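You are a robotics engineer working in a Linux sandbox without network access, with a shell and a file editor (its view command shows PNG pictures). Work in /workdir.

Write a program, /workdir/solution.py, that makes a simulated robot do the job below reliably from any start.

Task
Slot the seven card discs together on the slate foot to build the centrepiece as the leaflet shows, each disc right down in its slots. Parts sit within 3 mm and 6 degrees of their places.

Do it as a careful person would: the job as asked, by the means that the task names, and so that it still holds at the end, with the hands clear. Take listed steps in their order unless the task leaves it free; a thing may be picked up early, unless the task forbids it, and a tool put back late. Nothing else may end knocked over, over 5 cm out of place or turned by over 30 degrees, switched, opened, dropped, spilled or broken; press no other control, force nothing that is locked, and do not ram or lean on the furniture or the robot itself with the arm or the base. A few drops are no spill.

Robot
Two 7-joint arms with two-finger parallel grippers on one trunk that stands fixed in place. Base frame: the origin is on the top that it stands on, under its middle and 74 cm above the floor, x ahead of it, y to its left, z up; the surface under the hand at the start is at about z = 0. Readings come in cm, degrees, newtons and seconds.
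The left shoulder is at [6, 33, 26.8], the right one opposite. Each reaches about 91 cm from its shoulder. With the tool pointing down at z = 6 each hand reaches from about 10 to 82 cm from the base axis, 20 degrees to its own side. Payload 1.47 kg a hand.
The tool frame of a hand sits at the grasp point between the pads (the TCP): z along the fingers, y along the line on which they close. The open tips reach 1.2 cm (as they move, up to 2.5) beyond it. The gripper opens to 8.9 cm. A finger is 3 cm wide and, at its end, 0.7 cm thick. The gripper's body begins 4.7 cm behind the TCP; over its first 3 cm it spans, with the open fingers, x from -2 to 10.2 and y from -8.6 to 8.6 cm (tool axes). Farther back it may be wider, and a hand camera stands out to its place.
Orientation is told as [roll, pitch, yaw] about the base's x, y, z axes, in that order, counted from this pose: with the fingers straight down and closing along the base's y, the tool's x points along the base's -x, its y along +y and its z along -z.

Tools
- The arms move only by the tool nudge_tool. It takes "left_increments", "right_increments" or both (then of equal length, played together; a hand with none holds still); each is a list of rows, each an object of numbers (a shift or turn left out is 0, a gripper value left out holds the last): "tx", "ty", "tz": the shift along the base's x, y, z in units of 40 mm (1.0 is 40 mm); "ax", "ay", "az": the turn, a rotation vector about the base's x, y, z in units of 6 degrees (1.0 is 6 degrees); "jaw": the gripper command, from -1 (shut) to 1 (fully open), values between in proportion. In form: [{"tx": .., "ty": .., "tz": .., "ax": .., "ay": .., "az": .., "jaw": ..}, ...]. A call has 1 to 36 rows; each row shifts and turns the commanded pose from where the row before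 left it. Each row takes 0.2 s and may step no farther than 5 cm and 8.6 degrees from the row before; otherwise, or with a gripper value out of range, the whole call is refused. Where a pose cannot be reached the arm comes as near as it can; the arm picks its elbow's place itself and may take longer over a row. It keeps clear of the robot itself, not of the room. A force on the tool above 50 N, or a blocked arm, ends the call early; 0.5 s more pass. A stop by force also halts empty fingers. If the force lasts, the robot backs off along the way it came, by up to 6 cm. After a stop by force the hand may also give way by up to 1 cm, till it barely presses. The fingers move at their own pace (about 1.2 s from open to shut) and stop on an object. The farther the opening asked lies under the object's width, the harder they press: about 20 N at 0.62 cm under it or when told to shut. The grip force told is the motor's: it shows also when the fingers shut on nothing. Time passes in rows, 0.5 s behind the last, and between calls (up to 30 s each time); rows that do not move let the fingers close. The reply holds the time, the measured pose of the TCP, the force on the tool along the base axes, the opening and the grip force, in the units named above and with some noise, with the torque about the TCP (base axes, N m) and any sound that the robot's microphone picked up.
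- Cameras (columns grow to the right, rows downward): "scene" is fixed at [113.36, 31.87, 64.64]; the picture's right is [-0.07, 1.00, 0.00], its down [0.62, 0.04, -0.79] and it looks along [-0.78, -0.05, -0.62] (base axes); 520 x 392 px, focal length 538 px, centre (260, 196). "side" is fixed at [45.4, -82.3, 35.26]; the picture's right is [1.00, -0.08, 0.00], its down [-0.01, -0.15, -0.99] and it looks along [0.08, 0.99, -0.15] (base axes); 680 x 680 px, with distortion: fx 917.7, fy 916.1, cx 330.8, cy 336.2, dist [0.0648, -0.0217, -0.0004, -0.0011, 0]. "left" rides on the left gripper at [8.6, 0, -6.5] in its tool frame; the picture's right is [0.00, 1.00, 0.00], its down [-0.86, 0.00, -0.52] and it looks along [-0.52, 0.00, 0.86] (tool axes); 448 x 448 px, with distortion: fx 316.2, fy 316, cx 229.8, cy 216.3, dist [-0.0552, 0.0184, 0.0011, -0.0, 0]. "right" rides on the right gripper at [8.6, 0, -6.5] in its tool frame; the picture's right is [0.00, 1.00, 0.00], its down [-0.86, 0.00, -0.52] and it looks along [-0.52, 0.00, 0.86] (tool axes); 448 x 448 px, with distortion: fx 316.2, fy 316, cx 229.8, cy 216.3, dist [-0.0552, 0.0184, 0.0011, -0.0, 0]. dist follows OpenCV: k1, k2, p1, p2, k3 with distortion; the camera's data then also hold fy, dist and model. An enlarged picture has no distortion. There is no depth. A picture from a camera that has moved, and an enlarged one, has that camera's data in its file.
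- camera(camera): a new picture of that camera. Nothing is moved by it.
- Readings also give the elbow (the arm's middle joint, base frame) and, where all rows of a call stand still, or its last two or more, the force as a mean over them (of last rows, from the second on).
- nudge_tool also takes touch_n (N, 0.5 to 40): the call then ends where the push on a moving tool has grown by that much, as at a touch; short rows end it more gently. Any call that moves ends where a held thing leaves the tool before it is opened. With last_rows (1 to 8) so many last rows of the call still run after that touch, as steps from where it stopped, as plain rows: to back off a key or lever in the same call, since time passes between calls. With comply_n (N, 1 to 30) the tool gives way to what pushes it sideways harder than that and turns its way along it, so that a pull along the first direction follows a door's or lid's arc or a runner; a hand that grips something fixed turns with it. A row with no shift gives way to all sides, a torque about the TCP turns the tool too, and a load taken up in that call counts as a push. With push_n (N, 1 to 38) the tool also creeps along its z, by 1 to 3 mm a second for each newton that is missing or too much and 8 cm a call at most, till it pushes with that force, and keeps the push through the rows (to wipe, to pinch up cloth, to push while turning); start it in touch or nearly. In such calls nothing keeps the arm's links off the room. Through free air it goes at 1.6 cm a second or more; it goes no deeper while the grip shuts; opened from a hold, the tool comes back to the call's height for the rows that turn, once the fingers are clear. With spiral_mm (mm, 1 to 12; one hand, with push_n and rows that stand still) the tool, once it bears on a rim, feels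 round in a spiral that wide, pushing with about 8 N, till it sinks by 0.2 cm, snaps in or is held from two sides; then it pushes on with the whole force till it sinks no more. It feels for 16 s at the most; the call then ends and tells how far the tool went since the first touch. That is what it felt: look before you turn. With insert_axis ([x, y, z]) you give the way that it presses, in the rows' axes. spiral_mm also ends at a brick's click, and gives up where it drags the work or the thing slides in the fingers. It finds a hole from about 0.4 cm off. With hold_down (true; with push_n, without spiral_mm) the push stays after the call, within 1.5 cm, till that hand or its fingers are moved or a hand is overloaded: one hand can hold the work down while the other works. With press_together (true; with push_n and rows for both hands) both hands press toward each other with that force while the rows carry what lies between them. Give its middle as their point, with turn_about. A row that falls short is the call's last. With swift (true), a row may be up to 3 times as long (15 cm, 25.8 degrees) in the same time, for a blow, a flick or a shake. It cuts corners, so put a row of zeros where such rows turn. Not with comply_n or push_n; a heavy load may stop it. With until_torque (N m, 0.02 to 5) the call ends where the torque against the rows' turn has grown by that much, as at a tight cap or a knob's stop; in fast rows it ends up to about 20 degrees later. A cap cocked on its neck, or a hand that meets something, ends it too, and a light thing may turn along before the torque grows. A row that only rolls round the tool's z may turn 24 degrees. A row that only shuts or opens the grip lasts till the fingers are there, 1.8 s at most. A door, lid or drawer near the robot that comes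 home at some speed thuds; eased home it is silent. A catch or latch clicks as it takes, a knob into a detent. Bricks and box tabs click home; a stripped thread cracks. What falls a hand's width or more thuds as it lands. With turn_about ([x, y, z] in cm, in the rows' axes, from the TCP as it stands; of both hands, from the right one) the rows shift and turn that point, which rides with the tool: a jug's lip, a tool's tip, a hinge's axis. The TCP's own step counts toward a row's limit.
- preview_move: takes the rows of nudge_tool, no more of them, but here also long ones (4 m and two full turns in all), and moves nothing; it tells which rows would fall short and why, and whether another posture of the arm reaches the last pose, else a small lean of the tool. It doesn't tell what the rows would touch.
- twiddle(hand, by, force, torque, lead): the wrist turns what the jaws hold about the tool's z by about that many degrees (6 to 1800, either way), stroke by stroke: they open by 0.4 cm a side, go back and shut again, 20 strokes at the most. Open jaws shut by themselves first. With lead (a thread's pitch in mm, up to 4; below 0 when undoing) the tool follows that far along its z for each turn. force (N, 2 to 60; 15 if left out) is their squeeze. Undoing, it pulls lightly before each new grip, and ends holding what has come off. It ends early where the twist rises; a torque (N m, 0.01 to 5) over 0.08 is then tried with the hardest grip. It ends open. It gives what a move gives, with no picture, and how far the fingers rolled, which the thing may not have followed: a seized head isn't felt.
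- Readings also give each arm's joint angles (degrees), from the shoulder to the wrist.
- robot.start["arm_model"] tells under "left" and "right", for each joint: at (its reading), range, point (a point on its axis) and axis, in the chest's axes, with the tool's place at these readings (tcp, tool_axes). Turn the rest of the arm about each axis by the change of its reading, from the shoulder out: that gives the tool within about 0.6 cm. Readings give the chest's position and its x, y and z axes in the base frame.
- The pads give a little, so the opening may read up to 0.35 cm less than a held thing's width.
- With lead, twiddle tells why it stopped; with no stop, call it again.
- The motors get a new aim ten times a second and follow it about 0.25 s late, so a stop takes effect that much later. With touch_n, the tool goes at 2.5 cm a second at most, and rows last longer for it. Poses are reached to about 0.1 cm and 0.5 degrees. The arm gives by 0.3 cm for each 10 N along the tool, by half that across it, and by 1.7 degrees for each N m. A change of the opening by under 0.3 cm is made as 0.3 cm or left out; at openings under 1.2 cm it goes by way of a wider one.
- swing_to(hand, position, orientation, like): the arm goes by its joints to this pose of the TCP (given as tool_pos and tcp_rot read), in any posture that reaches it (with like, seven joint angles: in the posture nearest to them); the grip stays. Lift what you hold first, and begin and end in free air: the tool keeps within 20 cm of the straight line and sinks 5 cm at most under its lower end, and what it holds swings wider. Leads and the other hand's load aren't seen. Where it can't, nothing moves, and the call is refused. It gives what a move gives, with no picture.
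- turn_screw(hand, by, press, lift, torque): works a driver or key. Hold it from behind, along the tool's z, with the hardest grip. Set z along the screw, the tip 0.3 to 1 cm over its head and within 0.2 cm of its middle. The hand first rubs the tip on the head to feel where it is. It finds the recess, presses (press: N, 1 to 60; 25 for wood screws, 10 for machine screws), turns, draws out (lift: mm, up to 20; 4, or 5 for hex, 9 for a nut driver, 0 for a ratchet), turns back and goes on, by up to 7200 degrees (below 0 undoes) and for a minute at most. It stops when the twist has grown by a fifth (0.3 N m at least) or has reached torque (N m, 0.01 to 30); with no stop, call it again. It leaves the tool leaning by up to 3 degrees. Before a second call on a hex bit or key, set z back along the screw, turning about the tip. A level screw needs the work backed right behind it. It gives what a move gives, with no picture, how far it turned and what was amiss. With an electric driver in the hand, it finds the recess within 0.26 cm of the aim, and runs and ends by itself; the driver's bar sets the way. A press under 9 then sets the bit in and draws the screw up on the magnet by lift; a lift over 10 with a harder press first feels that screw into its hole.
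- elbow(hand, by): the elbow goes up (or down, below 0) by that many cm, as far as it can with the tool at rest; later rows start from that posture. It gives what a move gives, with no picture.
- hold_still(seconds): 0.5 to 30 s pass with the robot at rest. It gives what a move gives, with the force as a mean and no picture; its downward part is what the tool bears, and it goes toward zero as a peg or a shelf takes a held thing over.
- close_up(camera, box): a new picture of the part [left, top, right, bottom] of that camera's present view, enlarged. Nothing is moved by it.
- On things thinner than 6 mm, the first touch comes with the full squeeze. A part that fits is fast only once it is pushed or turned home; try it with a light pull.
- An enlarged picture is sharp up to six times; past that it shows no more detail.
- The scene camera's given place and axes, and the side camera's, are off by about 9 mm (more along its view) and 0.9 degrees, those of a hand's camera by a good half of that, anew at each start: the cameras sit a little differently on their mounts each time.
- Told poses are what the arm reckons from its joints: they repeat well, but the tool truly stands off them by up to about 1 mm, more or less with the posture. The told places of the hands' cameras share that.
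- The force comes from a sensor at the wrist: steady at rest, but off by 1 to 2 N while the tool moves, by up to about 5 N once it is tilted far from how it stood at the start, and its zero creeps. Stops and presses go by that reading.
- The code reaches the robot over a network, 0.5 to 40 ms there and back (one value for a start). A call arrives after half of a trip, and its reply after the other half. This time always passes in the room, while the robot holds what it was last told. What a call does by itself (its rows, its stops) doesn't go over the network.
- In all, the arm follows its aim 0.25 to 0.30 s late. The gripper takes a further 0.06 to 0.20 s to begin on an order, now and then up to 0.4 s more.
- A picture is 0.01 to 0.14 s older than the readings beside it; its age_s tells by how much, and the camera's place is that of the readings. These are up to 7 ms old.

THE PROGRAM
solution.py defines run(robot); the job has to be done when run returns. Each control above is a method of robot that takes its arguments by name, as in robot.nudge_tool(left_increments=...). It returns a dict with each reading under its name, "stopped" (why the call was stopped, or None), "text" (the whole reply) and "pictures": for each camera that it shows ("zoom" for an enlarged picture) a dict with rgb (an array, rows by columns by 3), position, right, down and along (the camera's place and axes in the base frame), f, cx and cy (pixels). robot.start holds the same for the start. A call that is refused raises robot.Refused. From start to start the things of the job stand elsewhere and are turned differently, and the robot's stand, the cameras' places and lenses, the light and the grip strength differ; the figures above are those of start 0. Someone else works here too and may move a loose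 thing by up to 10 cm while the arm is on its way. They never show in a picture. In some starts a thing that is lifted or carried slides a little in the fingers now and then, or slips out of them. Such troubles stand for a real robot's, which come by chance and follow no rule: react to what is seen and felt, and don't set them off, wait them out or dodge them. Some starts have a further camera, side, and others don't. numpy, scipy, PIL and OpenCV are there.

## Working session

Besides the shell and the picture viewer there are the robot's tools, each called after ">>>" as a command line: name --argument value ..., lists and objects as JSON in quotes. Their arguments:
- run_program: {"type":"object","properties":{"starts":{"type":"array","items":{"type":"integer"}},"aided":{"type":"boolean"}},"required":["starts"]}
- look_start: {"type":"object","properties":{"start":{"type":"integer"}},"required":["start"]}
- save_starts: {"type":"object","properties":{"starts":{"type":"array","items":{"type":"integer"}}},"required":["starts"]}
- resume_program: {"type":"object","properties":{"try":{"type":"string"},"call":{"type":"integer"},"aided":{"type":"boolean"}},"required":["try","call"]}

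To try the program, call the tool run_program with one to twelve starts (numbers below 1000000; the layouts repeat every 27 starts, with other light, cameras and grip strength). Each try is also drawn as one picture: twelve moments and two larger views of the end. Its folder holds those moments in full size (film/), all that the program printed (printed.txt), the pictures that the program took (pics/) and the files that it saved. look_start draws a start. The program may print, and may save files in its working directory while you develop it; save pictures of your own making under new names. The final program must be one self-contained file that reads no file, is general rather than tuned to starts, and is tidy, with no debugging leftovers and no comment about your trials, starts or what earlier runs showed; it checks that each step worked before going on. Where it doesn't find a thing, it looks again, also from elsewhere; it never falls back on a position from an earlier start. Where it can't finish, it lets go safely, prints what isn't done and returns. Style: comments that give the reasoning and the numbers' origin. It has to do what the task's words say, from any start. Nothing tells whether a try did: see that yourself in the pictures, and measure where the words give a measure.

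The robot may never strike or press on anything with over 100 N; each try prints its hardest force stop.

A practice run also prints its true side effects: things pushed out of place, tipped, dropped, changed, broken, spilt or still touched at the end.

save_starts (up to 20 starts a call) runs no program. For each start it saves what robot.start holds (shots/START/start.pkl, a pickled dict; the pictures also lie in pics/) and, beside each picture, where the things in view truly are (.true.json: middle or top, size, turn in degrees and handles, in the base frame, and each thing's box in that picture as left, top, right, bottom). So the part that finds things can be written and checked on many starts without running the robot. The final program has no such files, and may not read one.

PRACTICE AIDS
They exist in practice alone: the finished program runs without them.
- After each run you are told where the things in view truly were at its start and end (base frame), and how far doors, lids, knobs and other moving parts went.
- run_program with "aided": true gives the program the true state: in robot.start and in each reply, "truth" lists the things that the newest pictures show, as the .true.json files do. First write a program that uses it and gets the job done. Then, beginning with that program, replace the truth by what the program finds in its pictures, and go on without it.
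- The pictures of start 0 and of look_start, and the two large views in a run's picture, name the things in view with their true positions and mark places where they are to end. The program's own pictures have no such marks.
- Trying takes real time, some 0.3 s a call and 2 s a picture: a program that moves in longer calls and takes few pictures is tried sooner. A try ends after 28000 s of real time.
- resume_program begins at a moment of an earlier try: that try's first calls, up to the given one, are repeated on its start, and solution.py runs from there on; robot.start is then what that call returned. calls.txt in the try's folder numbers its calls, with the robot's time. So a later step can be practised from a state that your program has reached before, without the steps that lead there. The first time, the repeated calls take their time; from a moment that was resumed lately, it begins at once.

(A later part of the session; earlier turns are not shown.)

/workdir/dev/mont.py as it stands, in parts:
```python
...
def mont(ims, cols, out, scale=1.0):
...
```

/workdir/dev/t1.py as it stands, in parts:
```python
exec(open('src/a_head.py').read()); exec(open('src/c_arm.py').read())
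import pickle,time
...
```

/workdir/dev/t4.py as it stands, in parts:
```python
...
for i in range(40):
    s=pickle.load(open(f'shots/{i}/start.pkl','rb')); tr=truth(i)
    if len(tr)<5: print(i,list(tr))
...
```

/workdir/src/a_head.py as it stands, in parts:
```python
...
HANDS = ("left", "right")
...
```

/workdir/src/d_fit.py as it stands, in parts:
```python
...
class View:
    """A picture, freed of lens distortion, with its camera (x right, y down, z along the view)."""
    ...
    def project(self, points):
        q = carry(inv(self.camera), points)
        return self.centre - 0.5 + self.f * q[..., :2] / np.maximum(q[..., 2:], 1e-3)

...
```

```bash
cd /workdir && cat dev/common.py dev/bot1.py dev/t3.py dev/mont.py; cat solution.py | head -80; ls runs shots/3 shots/3/pics
```

```text
import glob,pickle,sys,json,time
sys.path.insert(0,'/workdir/dev')
from mont import mont
def draw(view,parts,others=(),scale=2):
    im=cv2.resize(view.rgb[:,:,::-1],None,fx=scale,fy=scale,interpolation=cv2.INTER_CUBIC)
    for i,(plate,T) in enumerate(parts):
        pts,n=view.edges(plate,T,[*parts[:i],*parts[i+1:],*others])
        px=view.project(carry(T,pts)); o,w=view.nearest_edge(px,n,2)
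        for p,oo,ww in zip(px,o,w):
            cv2.circle(im,tuple(np.rint(((p+0.5)*scale-0.5)*8).astype(int)),8,(0,255,0) if ww>0.1 and abs(oo)<1.3 else (0,0,255),-1,cv2.LINE_AA,3)
    return im
np.set_printoptions(precision=3,suppress=True,linewidth=170)
def truth(i):
    th=[]
    for j in [k for k in range(200) if k%27==i%27]:
        for f in glob.glob(f'/workdir/shots/{j}/pics/*.true.json'):
            for t in json.load(open(f))['things']:
                if 'size' in t and not any(u['name']==t['name'] and np.linalg.norm(np.subtract(u['centre'],t['centre']))<2 for u in th): th.append(t)
    out={'discs':[]}
    for t in th:
        T=pose(*t['centre'][:2],0,t['yaw'])
        if t['name']=='slate foot': out['foot']=T
        elif t['name']=='leaflet': out['leaflet']=T
        elif t['name']=='disc rack': out[4 if t['size'][1]>18 else 3]=T
    return out

import pickle
np.set_printoptions(precision=3,suppress=True,linewidth=170)
CAM=np.eye(4); CAM[:3,:3]=np.array([[0,1,0],[-.8562,0,-.5167],[-.5167,0,.8562]]).T; CAM[:3,3]=8.65,0,-6.45
class Bot:
    def __init__(s,robot):
        s.r=robot; s.last=robot.start; s.log=[]
        st=robot.start
        am=st.get('arm_model') or pickle.load(open('/workdir/shots/3/start.pkl','rb'))['arm_model']
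        s.arm={h:Arm(am[h],st['chest position']) for h in HANDS}
    def pose(s,h):
        T=np.eye(4); T[:3,3]=s.last[h+'_tool_pos']; T[:3,:3]=Rotation.from_euler('xyz',s.last[h+'_tcp_rot'],degrees=True).as_matrix()
        return T@DOWN
    def show(s,h,tag=''):
        l=s.last
        print(tag,'t',l['time'],l[h+'_tool_pos'],l[h+'_tcp_rot'],'F',l[h+'_ft_force'],'M',l[h+'_moment'],'w',l[h+'_gripper_width'],l[h+'_grip_force'],l[h+'_joint angles'],l['stopped'])
    def nudge(s,h,rows,tag='',**k):
        s.last=s.r.nudge_tool(**{h+'_increments':rows},**k); s.show(h,tag); return s.last
    def move(s,h,T,jaw=None,step=3.0,tag='',still=0,**k):
        C=s.pose(h); d=T[:3,3]-C[:3,3]; w=rotvec(T@inv(C))
        n=max(1,math.ceil(np.linalg.norm(d)/step),math.ceil(np.linalg.norm(w)/8))
        row=dict(zip(['tx','ty','tz','ax','ay','az'],map(float,np.r_[d/4/n,w/6/n])))
        if jaw is not None: row['jaw']=jaw
        s.nudge(h,[row]*n+[{'tx':0}]*still,tag,**k)
    def swing(s,h,T):
        a=s.arm[h];Q=a.postures(T);q0=np.array(s.last[h+'_joint angles'])
        el=a.centres(a.frames(Q))[:,11]
        q=Q[np.argmin(np.abs(Q[:,4])+0.2*np.abs(Q-q0).sum(1)-el[:,2])]
        e=Rotation.from_matrix((T@DOWN)[:3,:3]).as_euler('xyz',degrees=True)
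        s.last=s.r.swing_to(hand=h,position=T[:3,3].tolist(),orientation=e.tolist(),like=q.tolist())
        print('want',T[:3,3],e,q); s.show(h,'swing')
    def jaw(s,h,w):
        s.nudge(h,[{'jaw':max(-1,min(1,w/8.9*2-1))}],'jaw')
    def hold(s,h,t):
        s.last=s.r.hold_still(seconds=t); s.show(h,'hold')
    def zoom(s,h,pt,half,tag=''):
        q=carry(inv(s.pose(h)@CAM),pt)
        u=229.8+316.2*q[0]/q[2]; v=216.3+316.2*q[1]/q[2]; r=316.2*half/q[2]
        box=[max(0,u-r),max(0,v-r),min(448,u+r),min(448,v+r)]
        z=s.r.close_up(camera=h,box=[int(b) for b in box])
        s.log.append(dict(tag=tag,hand=h,pic=z['pictures']['zoom'],read={k:v for k,v in s.last.items() if k!='pictures'},box=box)); return z
    def full(s,h,tag=''):
        z=s.r.camera(camera=h)
        s.log.append(dict(tag=tag,hand=h,pic=z['pictures'][h],read={k:v for k,v in s.last.items() if k!='pictures'})); return z
    def save(s): pickle.dump(s.log,open('log.pkl','wb'))
for f in ('src/a_head.py','src/b_shapes.py','src/d_fit.py','dev/common.py'): exec(open(f).read())
from scipy.optimize import least_squares
L=pickle.load(open('runs/005_start3/log.pkl','rb'))
Ls=[e for e in L if e['tag']=='foot']
V=[View(e['pic']) for e in Ls]
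CAM=np.eye(4); CAM[:3,:3]=Rotation.from_matrix(np.array([[0,1,0],[-.8562,0,-.5167],[-.5167,0,.8562]]).T).as_matrix(); CAM[:3,3]=8.62,0,-6.48
def tool(e):
    r=e['read'];h=e['hand'];T=np.eye(4); T[:3,3]=r[h+'_tool_pos']; T[:3,:3]=Rotation.from_euler('xyz',r[h+'_tcp_rot'],degrees=True).as_matrix(); return T@DOWN
FS=2.0
def foot(T): return [(FIN,T@pose(0,s*FS,FOOT_TOP)) for s in (-1,1)]
def slate(T): return [(SLATE,T@pose(0,0,FOOT_TOP/2,lean=90))]
F0=pose(45.7,20.3,0,26)
for v in V:
    t=time.time(); v.told=v.camera
    f=Fit([v],lambda x:foot(F0@pose(*x)),[1.5,1.5,1,8]).search().search(0.25); T=F0@pose(*f.x)
    f=Fit([v],lambda x:foot(T@twist(x)),[.3,.3,.5,2,2,2]).refine(); v.T=T@twist(f.x)
    print(round(v.grain,2),T[:3,3],v.T[:3,3],np.array(angles(v.T)),round(f.support(),2),round(time.time()-t,2))
def cost():
    c=[]
    for v in V[1::2]:
        f=Fit([v],lambda x:foot(v.T@twist(x)),[.3,.3,.5,2,2,2]).refine((3,2)); c.append(np.where(f.weights>0.2,np.minimum(f.offsets**2,1.5),1.5))
    return np.concatenate(c).mean()
for rep in range(2):
  for name,d in (('THICK',.005),('HALF_SPAN',.01),('FS',.01),('SLOT_HALF',.005),('SLOT_DEPTH',.02),('FLARE_HALF',.02),('FLARE_DEPTH',.03)):
    v0=globals()[name];res=[]
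    for k in range(-2,3):
        globals()[name]=v0+k*d; FIN=Plate(half_outline((-HALF_SPAN,HALF_SPAN)),THICK); res.append(cost())
    globals()[name]=v0+(np.argmin(res)-2)*d; FIN=Plate(half_outline((-HALF_SPAN,HALF_SPAN)),THICK)
    if rep: print(name,round(globals()[name],3),np.array(res))
for v in V:
    f=Fit([v],lambda x:foot(v.T@twist(x)),[.3,.3,.5,2,2,2]).refine(); v.T=v.T@twist(f.x)
mont([draw(V[i],foot(V[i].T)+slate(V[i].T)) for i in (0,3,10,13)],2,'view/m.png',0.75)
for mode in ('tool','told'):
    base=[v.told if mode=='told' else tool(e)@CAM for v,e in zip(V,Ls)]
    def res(x):
        out=[]
        for b,v in zip(base,V):
            D=inv(pose(45.7,20.3,4,30)@pose(*x[:4]))@b@twist(x[4:])@inv(v.told)@v.T@pose(0,0,4); out.append(np.r_[D[:3,3],rotvec(D)*0.1])
        return np.ravel(out)
    r=least_squares(res,np.zeros(10)); print(mode,r.x,(CAM@twist(r.x[4:])-CAM)[:3,3]); print(r.fun.reshape(-1,6)[1::2]); print(r.fun.reshape(-1,6).std(0))
pickle.dump(r.x,open('view/E.pkl','wb'))
import sys, cv2, numpy as np
def mont(ims, cols, out, scale=1.0):
    ims=[cv2.imread(i) if isinstance(i,str) else i for i in ims]
    ims=[cv2.resize(i,None,fx=scale,fy=scale,interpolation=cv2.INTER_AREA if scale<1 else cv2.INTER_CUBIC) for i in ims]
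    h=max(i.shape[0] for i in ims); w=max(i.shape[1] for i in ims)
    rows=(len(ims)+cols-1)//cols
    M=np.zeros((rows*h,cols*w,3),np.uint8)
    for k,i in enumerate(ims):
        M[k//cols*h:k//cols*h+i.shape[0],k%cols*w:k%cols*w+i.shape[1]]=i
    cv2.imwrite(out,M)
if __name__=='__main__':
    mont(sys.argv[4:],int(sys.argv[2]),sys.argv[1],float(sys.argv[3]))
"""Build the slotted-disc centrepiece on its slate foot.

Lengths are in cm, angles in degrees, poses are 4x4 matrices in the robot's base frame.
"""
import itertools
import math

import cv2
import numpy as np
from scipy import ndimage
from scipy.spatial.transform import Rotation

HANDS = ("left", "right")


class Trouble(Exception):
    """A step that did not work out."""


# ---------------------------------------------------------------- poses

def pose(x=0.0, y=0.0, z=0.0, yaw=0.0, spin=0.0, lean=0.0):
    """A shift, then turns about z (yaw), the new x (lean) and the new y (spin)."""
    T = np.eye(4)
    T[:3, :3] = Rotation.from_euler("ZXY", [yaw, lean, spin], degrees=True).as_matrix()
    T[:3, 3] = x, y, z
    return T


def angles(T):
    """The yaw, spin and lean of a pose."""
    yaw, lean, spin = Rotation.from_matrix(T[:3, :3]).as_euler("ZXY", degrees=True)
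    return yaw, spin, lean


def twist(v):
    """The pose for a shift v[:3] and a rotation vector v[3:]."""
    T = np.eye(4)
    T[:3, :3] = cv2.Rodrigues(np.radians(np.asarray(v[3:], float)))[0]
    T[:3, 3] = v[:3]
    return T


def rotvec(R):
    return Rotation.from_matrix(R[:3, :3]).as_rotvec(degrees=True)


def inv(T):
    return np.linalg.inv(T)


def carry(T, points):
    return np.asarray(points, float) @ T[:3, :3].T + T[:3, 3]


def unit(v):
    return v / np.maximum(np.linalg.norm(v, axis=-1, keepdims=True), 1e-12)


def wrap(angle, period=360.0):
    return (angle + period / 2) % period - period / 2


DOWN = np.diag([-1.0, 1.0, -1.0, 1.0])      # the tool's axes at roll = pitch = yaw = 0


# ---------------------------------------------------------------- the arms' geometry

def balls(a, b, radius, count):
    """Spheres (x, y, z, radius) strung from a to b."""
    return [(*p, radius) for p in np.linspace(a, b, count)]


# Points on the seven joint axes and the TCP, from the shoulder, with all joints at zero
# (robot.start["arm_model"] turned back to zero).  Joints 1, 3, 5, 7 then turn about z and
# the others about y; the left arm is the right one's mirror image.
JOINTS = np.array([[0, 0, 0], [0, 0, 0], [0, 0, 29.3], [5.25, 0, 29.3],
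                   [-2.5, 0, 63.55], [-2.5, 0, 63.55], [-10.1, 0, 73.25]])
TCP_AT_ZERO = pose(-10.1, 0, 88.24, yaw=180)
# Spheres that cover the column and links 1 to 6 in that posture, sized from side views.
runs:
003_start3
004_start3
005_start3
006_start3

shots/3:
pics
start.pkl

shots/3/pics:
000_left.json
000_left.png
000_left.true.json
000_right.json
000_right.png
000_right.true.json
000_scene.json
000_scene.png
000_scene.true.json
000_side.json
000_side.png
000_side.true.json
```

```bash
cd /workdir && python3 dev/mont.py view/m.png 5 0.7 $(for i in 0 1 2 3 4 5 6 7 8 9 10 11 12 13 14; do echo shots/$i/pics/000_scene.png; done); python3 dev/mont.py view/m2.png 4 0.8 $(for i in 15 16 17 18 19 20 21 22 23 24 25 26; do echo shots/$i/pics/000_scene.png; done); cat shots/3/pics/000_scene.true.json | head -c 2500
```

```text
{"time_s": 0.0, "things": [{"name": "slate foot", "centre": [45.7, 20.3, 2.8], "size": [12.0, 12.0, 5.5], "yaw": 30.0, "tilt": 0, "foot_top_z": [0.0, 5.5], "box": [197, 231, 267, 285]}, {"name": "slotted disc", "centre": [29.8, 9.4, 4.2], "size": [7.0, 0.2, 7.0], "yaw": 65.0, "tilt": 2, "foot_top_z": [0.6, 7.8], "box": [154, 182, 187, 212]}, {"name": "slotted disc", "centre": [61.6, 34.2, 4.2], "size": [7.0, 0.2, 7.0], "yaw": 27.0, "tilt": 2, "foot_top_z": [0.6, 7.8], "box": [317, 281, 349, 326]}, {"name": "slotted disc", "centre": [24.8, 11.7, 4.2], "size": [7.0, 0.2, 7.0], "yaw": 65.0, "tilt": 2, "foot_top_z": [0.6, 7.8], "box": [167, 169, 199, 198]}, {"name": "slotted disc", "centre": [66.5, 24.4, 4.2], "size": [7.0, 0.2, 7.0], "yaw": 27.0, "tilt": 2, "foot_top_z": [0.6, 7.8], "box": [257, 308, 286, 357]}, {"name": "slotted disc", "centre": [34.8, 7.0, 4.2], "size": [7.0, 0.2, 7.0], "yaw": 65.0, "tilt": 2, "foot_top_z": [0.6, 7.8], "box": [139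, 196, 174, 227]}, {"name": "slotted disc", "centre": [64.0, 29.3, 4.2], "size": [7.0, 0.2, 7.0], "yaw": 27.0, "tilt": 2, "foot_top_z": [0.6, 7.8], "box": [288, 294, 319, 341]}, {"name": "slotted disc", "centre": [19.9, 14.0, 4.2], "size": [7.0, 0.2, 7.0], "yaw": 65.0, "tilt": 2, "foot_top_z": [0.6, 7.8], "box": [179, 157, 210, 185]}, {"name": "leaflet", "centre": [34.6, 47.2, 13.3], "size": [42.0, 19.3, 26.5], "yaw": 46.0, "tilt": 0, "foot_top_z": [0.0, 26.5], "box": [251, 60, 519, 290]}, {"name": "disc rack", "centre": [27.4, 10.6, 0.8], "size": [7.0, 20.5, 1.6], "yaw": 65.0, "tilt": 0, "foot_top_z": [0.0, 1.6], "box": [136, 180, 214, 241]}, {"name": "disc rack", "centre": [64.1, 29.4, 0.8], "size": [7.0, 15.0, 1.6], "yaw": 27.0, "tilt": 0, "foot_top_z": [0.0, 1.6], "box": [246, 302, 357, 377]}]}
```

View /workdir/view/m.png

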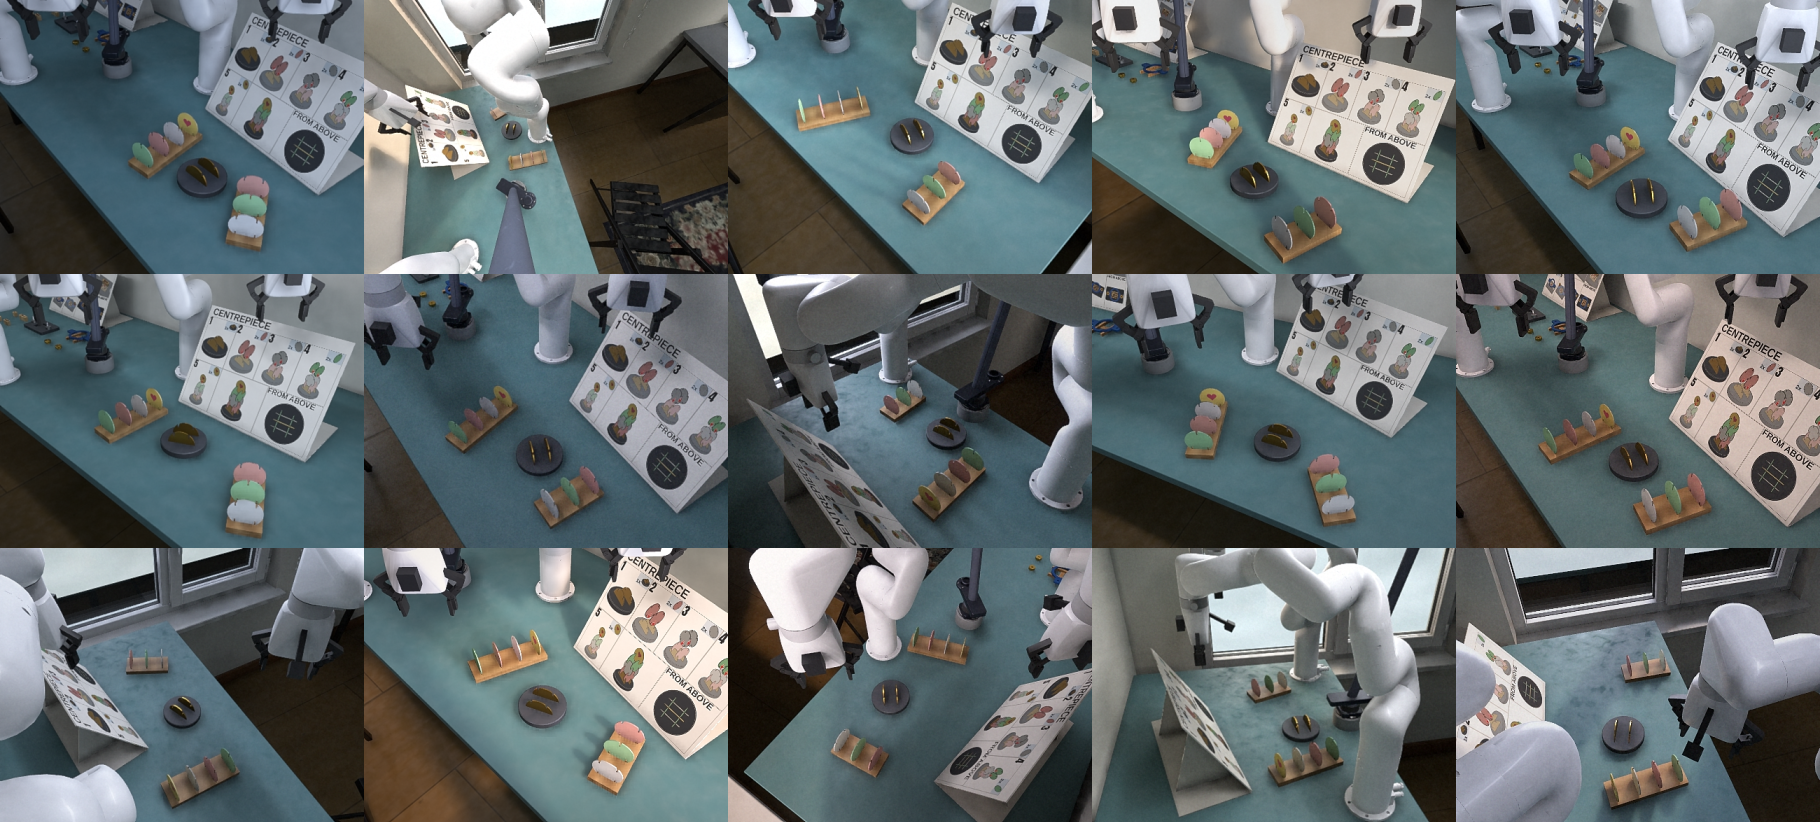

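View /workdir/view/m2.png

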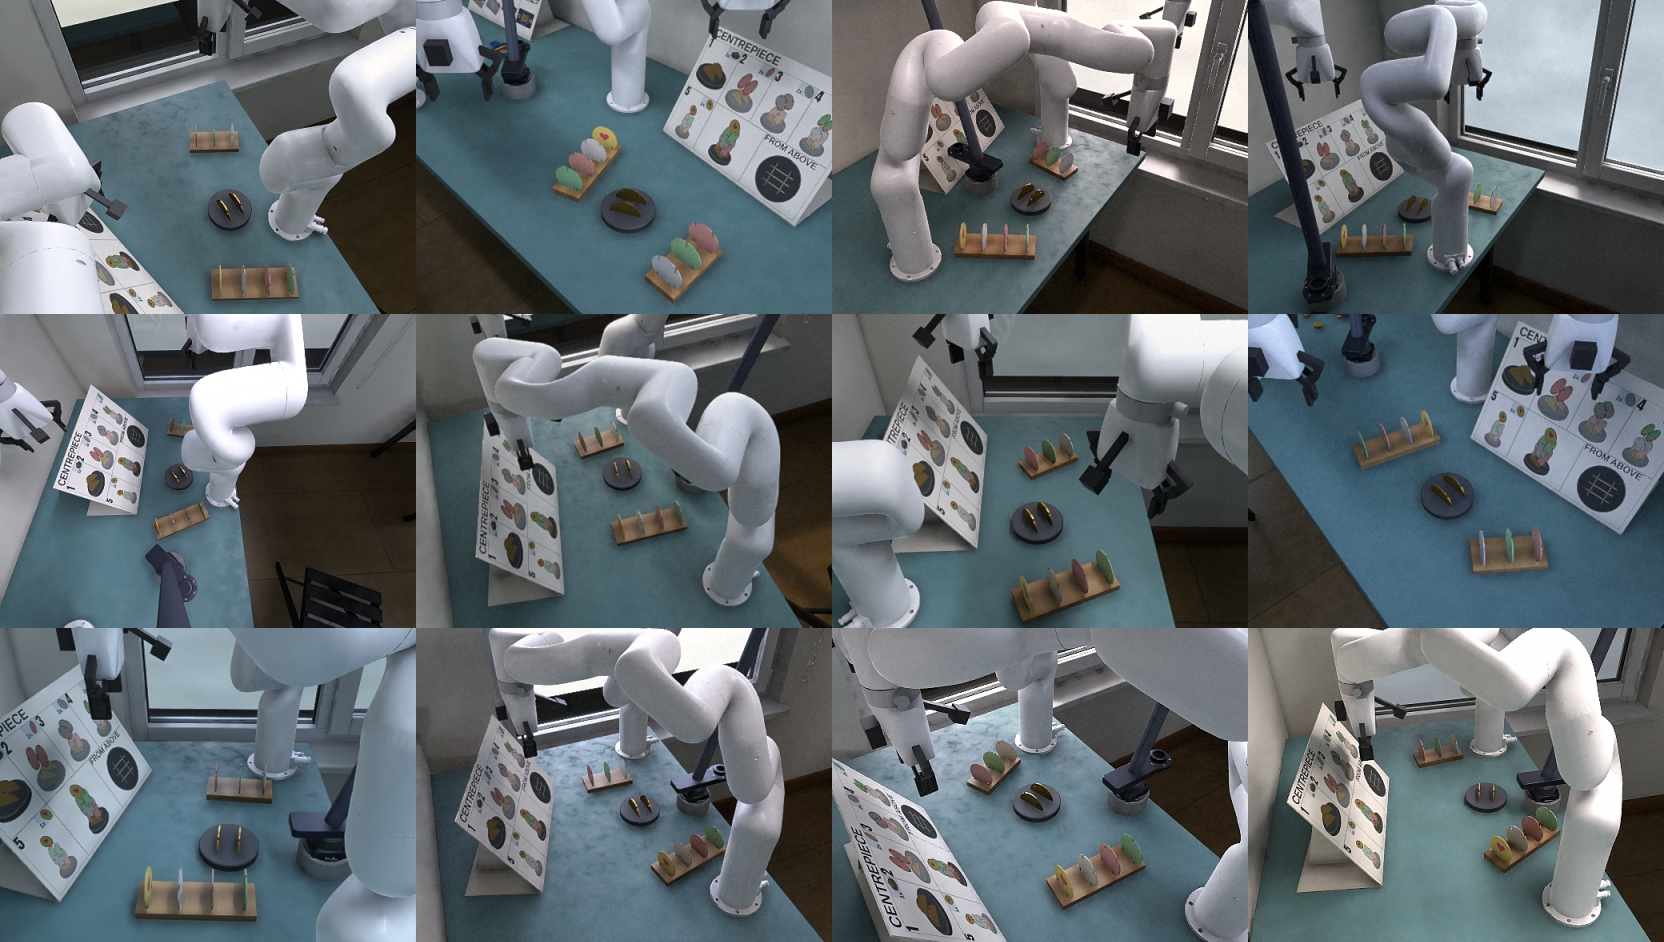

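```bash
cd /workdir && ls runs/004_start3/pics runs/005_start3/pics | tr '\n' ' ' | head -c 1500; python3 - <<'E'
import pickle
for r in ('004','005'):
    L=pickle.load(open(f'runs/{r}_start3/log.pkl','rb'))
    print([(i,e['tag'],e['hand'],e['read'][e['hand']+'_gripper_width'],round(e['pic']['f'])) for i,e in enumerate(L)])
s=pickle.load(open('shots/3/start.pkl','rb')); print(s.keys()); print(s['arm_model']['left']['range'])
E
```

```text
runs/004_start3/pics: 000_left.json 000_left.png 000_right.json 000_right.png 000_scene.json 000_scene.png 000_side.json 000_side.png 003_left.json 003_left.png 004_zoom.json 004_zoom.png 005_zoom.json 005_zoom.png 008_left.json 008_left.png 009_zoom.json 009_zoom.png 010_zoom.json 010_zoom.png 013_left.json 013_left.png 014_zoom.json 014_zoom.png 017_left.json 017_left.png 019_left.json 019_left.png 021_left.json 021_left.png 022_zoom.json 022_zoom.png 028_right.json 028_right.png 029_zoom.json 029_zoom.png 030_zoom.json 030_zoom.png 031_zoom.json 031_zoom.png 033_right.json 033_right.png 034_zoom.json 034_zoom.png  runs/005_start3/pics: 000_left.json 000_left.png 000_right.json 000_right.png 000_scene.json 000_scene.png 000_side.json 000_side.png 009_zoom.json 009_zoom.png 010_zoom.json 010_zoom.png 014_zoom.json 014_zoom.png 015_zoom.json 015_zoom.png 018_zoom.json 018_zoom.png 019_zoom.json 019_zoom.png 023_zoom.json 023_zoom.png 024_zoom.json 024_zoom.png 027_zoom.json 027_zoom.png 028_zoom.json 028_zoom.png 032_zoom.json 032_zoom.png 033_zoom.json 033_zoom.png 037_zoom.json 037_zoom.png 038_zoom.json 038_zoom.png 043_zoom.json 043_zoom.png 044_zoom.json 044_zoom.png 047_zoom.json 047_zoom.png 048_zoom.json 048_zoom.png 052_zoom.json 052_zoom.png 053_zoom.json 053_zoom.png 057_zoom.json 057_zoom.png 058_zoom.json 058_zoom.png 062_zoom.json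 062_zoom.png 063_zoom.json 063_zoom.png [(0, 'foot', 'left', 8.88, 316), (1, 'foot', 'left', 8.88, 694), (2, 'foot', 'left', 8.88, 1214), (3, 'foot', 'left', 8.88, 316), (4, 'foot', 'left', 8.88, 690), (5, 'foot', 'left', 8.88, 1213), (6, 'rack', 'left', 2.2, 316), (7, 'rack', 'left', 2.2, 1026), (8, 'pre', 'left', 2.2, 316), (9, 'grip', 'left', 0.24, 316), (10, 'lift', 'left', 0.24, 316), (11, 'lift', 'left', 0.24, 675), (12, 'face', 'right', 8.88, 316), (13, 'face', 'right', 8.88, 1084), (14, 'face', 'right', 8.88, 1908), (15, 'face', 'right', 8.88, 1858), (16, 'edge', 'right', 8.88, 316), (17, 'edge', 'right', 8.88, 963)]
[(0, 'foot', 'left', 8.88, 576), (1, 'foot', 'left', 8.88, 873), (2, 'foot', 'left', 8.88, 578), (3, 'foot', 'left', 8.88, 873), (4, 'foot', 'left', 8.88, 576), (5, 'foot', 'left', 8.88, 868), (6, 'foot', 'left', 8.88, 578), (7, 'foot', 'left', 8.88, 879), (8, 'foot', 'left', 8.88, 576), (9, 'foot', 'left', 8.88, 873), (10, 'foot', 'left', 8.88, 602), (11, 'foot', 'left', 8.88, 933), (12, 'foot', 'left', 8.88, 601), (13, 'foot', 'left', 8.88, 933), (14, 'rack', 'left', 8.88, 421), (15, 'rack', 'left', 8.88, 1019), (16, 'rack', 'left', 8.88, 448), (17, 'rack', 'left', 8.88, 1084), (18, 'rack', 'left', 8.88, 448), (19, 'rack', 'left', 8.88, 1076), (20, 'rack', 'left', 8.88, 446), (21, 'rack', 'left', 8.88, 1084), (22, 'rack', 'left', 8.88, 449), (23, 'rack', 'left', 8.88, 1084)]
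dict_keys(['stopped', 'text', 'time', 'left_tool_pos', 'left_tcp_rot', 'left_ft_force', 'left_moment', 'left_gripper_width', 'left_grip_force', 'left_joint angles', 'left_elbow', 'right_tool_pos', 'right_tcp_rot', 'right_ft_force', 'right_moment', 'right_gripper_width', 'right_grip_force', 'right_joint angles', 'right_elbow', 'chest position', 'chest axes', 'pictures', 'arm_model'])
[[-175.0, 175.0], [-116.0, 118.0], [-175.0, 175.0], [-3.0, 181.0], [-175.0, 175.0], [-95.0, 178.0], [-175.0, 175.0]]
```

```bash
cd /workdir && p=runs/004_start3/pics; python3 dev/mont.py view/m.png 4 1 $p/003_left.png $p/013_left.png $p/017_left.png $p/021_left.png $p/022_zoom.png $p/028_right.png $p/029_zoom.png $p/034_zoom.png
```

```text
(no output)
```

View /workdir/view/m.png

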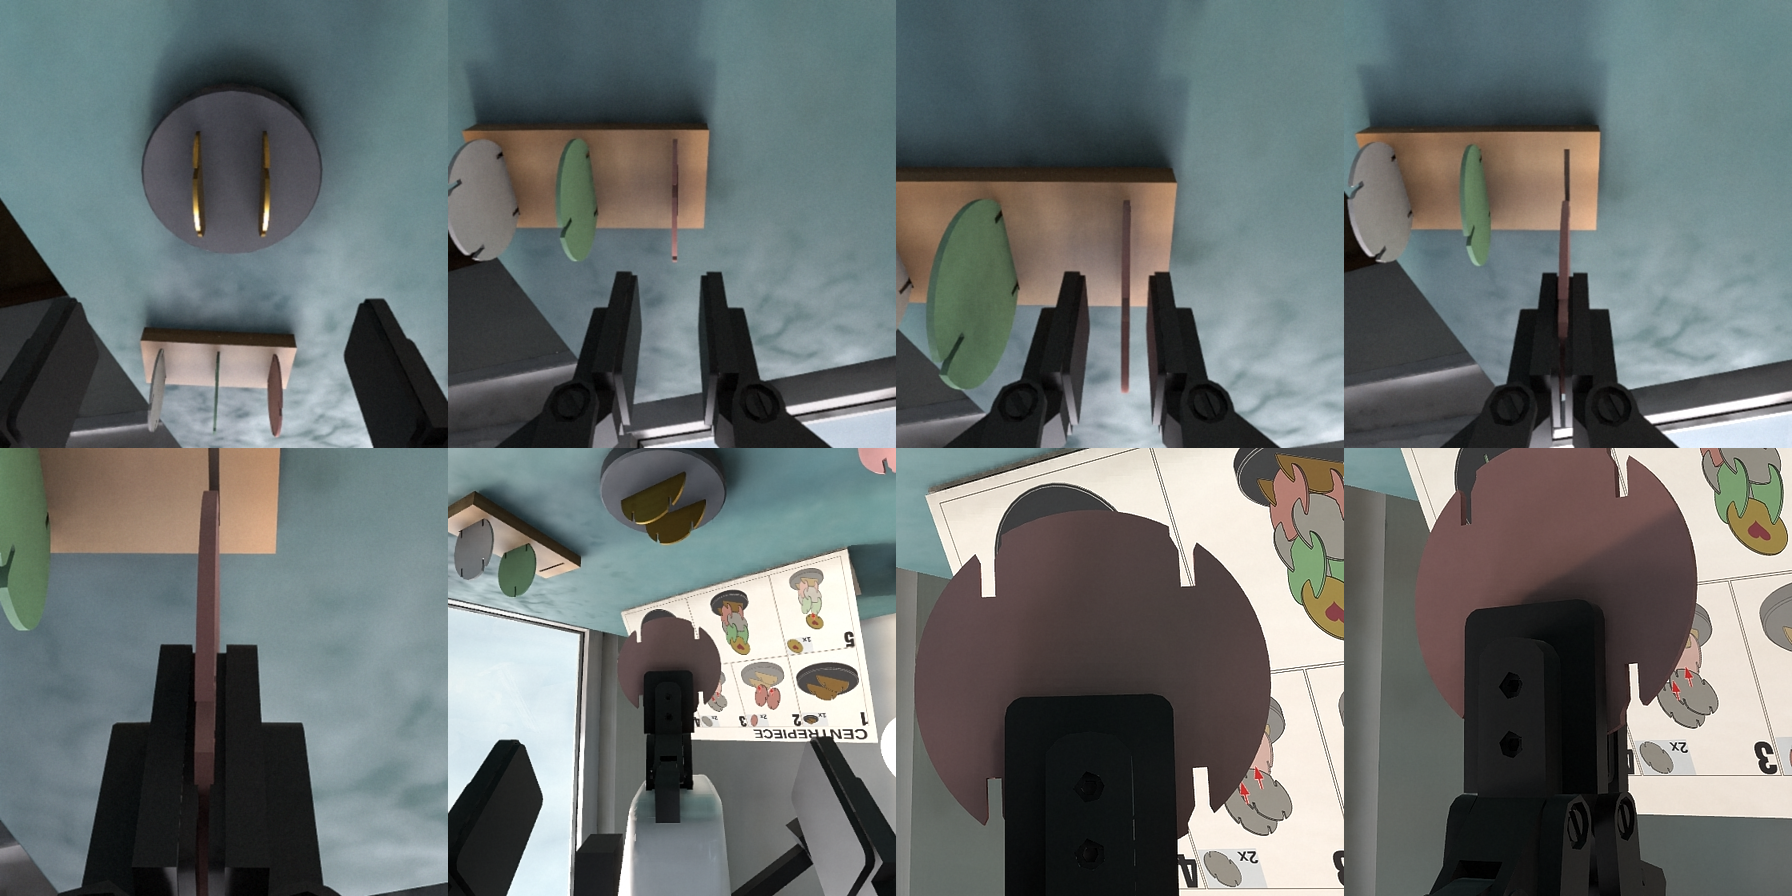

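```bash
cd /workdir && cat > dev/t5.py <<'E'
for f in ('src/a_head.py','src/b_shapes.py','src/c_arm.py','src/d_fit.py','dev/common.py'): exec(open(f).read())
ims=[]
for i in range(27):
    s=pickle.load(open(f'shots/{i}/start.pkl','rb'))
    print(i,*[f"{np.round(s[h+'_tool_pos'])} {round(s[h+'_tcp_rot'][2])} el{np.round(s[h+'_elbow'])} q7 {s[h+'_joint angles'][6]:.0f}" for h in HANDS])
    if i in (0,3,6,9,16,21,1,12,19,7,17,26):
        v=View(s['pictures']['scene'])
        xs,ys=np.meshgrid(np.arange(100,-60,-.4),np.arange(100,-100,-.5),indexing='ij')
        px=v.project(np.dstack([xs,ys,0*xs])).astype(np.float32)
        im=cv2.remap(v.rgb[:,:,::-1],px,None,cv2.INTER_LINEAR)
        for y in (33,-33):
            for r in (15,25): cv2.ellipse(im,(int((100-y)/.5),int((100-6)/.4)),(int(r/.5),int(r/.4)),0,0,360,(0,255,255),1)
        cv2.putText(im,str(i),(5,25),0,1,(0,0,255),2); ims.append(im)
mont(ims,4,'view/m.png')
E
python3 dev/t5.py
```

```text
0 [40. 49. 34.] 0 el[ 4. 26. 56.] q7 145 [46.  2. 35.] 0 el[ 15. -26.  54.] q7 -138
1 [46. -5. 26.] 0 el[16. 26. 54.] q7 -134 [ 43. -48.  27.] 0 el[  7. -25.  55.] q7 145
2 [45. 48. 33.] 0 el[ 6. 29. 56.] q7 154 [39.  3. 33.] 0 el[ 10. -28.  56.] q7 -132
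3 [42. 50. 31.] 0 el[ 6. 28. 56.] q7 147 [46. -2. 32.] 0 el[ 13. -29.  55.] q7 -142
4 [42. 48. 29.] 0 el[ 5. 27. 56.] q7 148 [46.  2. 32.] 0 el[ 15. -26.  55.] q7 -138
5 [39. 51. 32.] 0 el[ 4. 26. 56.] q7 142 [46.  3. 35.] 0 el[ 15. -25.  54.] q7 -137
6 [38. 51. 35.] 0 el[ 4. 26. 56.] q7 142 [46.  6. 27.] 0 el[ 16. -24.  53.] q7 -134
7 [46. -7. 22.] 0 el[17. 24. 53.] q7 -133 [ 36. -38.  32.] 0 el[ -1. -19.  52.] q7 149
8 [38. 40. 32.] 0 el[-1. 22. 54.] q7 153 [46.  4. 34.] 0 el[ 15. -25.  54.] q7 -136
9 [34. 51. 35.] 0 el[-0. 25. 55.] q7 143 [46.  2. 35.] 0 el[ 15. -27.  54.] q7 -138
10 [33. 48. 35.] 0 el[-1. 23. 54.] q7 142 [46.  0. 33.] 0 el[ 14. -28.  55.] q7 -139
11 [42. 49. 32.] 0 el[ 6. 26. 56.] q7 146 [46.  6. 27.] 0 el[ 16. -24.  54.] q7 -135
12 [46. -2. 35.] 0 el[15. 27. 55.] q7 -137 [ 37. -48.  32.] 0 el[  3. -23.  54.] q7 142
13 [46. -8. 26.] 0 el[16. 23. 53.] q7 -134 [ 38. -42.  33.] 0 el[  1. -21.  54.] q7 148
14 [15. 61. 33.] 0 el[ 9. 19. 53.] q7 96 [39.  6. 31.] 0 el[ 11. -27.  56.] q7 -130
15 [46. -5. 25.] 0 el[16. 25. 54.] q7 -134 [ 38. -54.  35.] 0 el[  4. -28.  56.] q7 140
16 [34. 53. 35.] 0 el[ 3. 25. 55.] q7 137 [46.  1. 29.] 0 el[ 14. -27.  55.] q7 -138
17 [36. 50. 35.] 0 el[ 1. 26. 55.] q7 145 [46.  8. 28.] 0 el[ 16. -23.  53.] q7 -133
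18 [46. -3. 35.] 0 el[16. 26. 54.] q7 -136 [ 34. -44.  35.] 0 el[ -1. -21.  53.] q7 143
19 [46. -1. 32.] 0 el[14. 27. 55.] q7 -138 [ 35. -54.  35.] 0 el[  3. -26.  56.] q7 139
20 [46. -2. 32.] 0 el[14. 26. 55.] q7 -138 [ 44. -47.  27.] 0 el[  8. -24.  55.] q7 145
21 [41. 47. 34.] 0 el[ 4. 26. 56.] q7 149 [39.  5. 29.] 0 el[ 11. -28.  56.] q7 -131
22 [39. 51. 31.] 0 el[ 3. 28. 56.] q7 147 [46.  2. 30.] 0 el[ 15. -26.  54.] q7 -137
23 [39. -5. 32.] 0 el[11. 27. 56.] q7 -130 [ 43. -48.  32.] 0 el[  7. -25.  55.] q7 144
24 [45. -9. 30.] 0 el[16. 23. 53.] q7 -132 [ 39. -47.  35.] 0 el[  4. -24.  55.] q7 145
25 [45. -9. 26.] 0 el[17. 23. 53.] q7 -132 [ 45. -48.  27.] 0 el[  8. -27.  56.] q7 148
26 [46. -7. 22.] 0 el[18. 24. 53.] q7 -131 [ 38. -52.  32.] 0 el[  4. -26.  56.] q7 141
```

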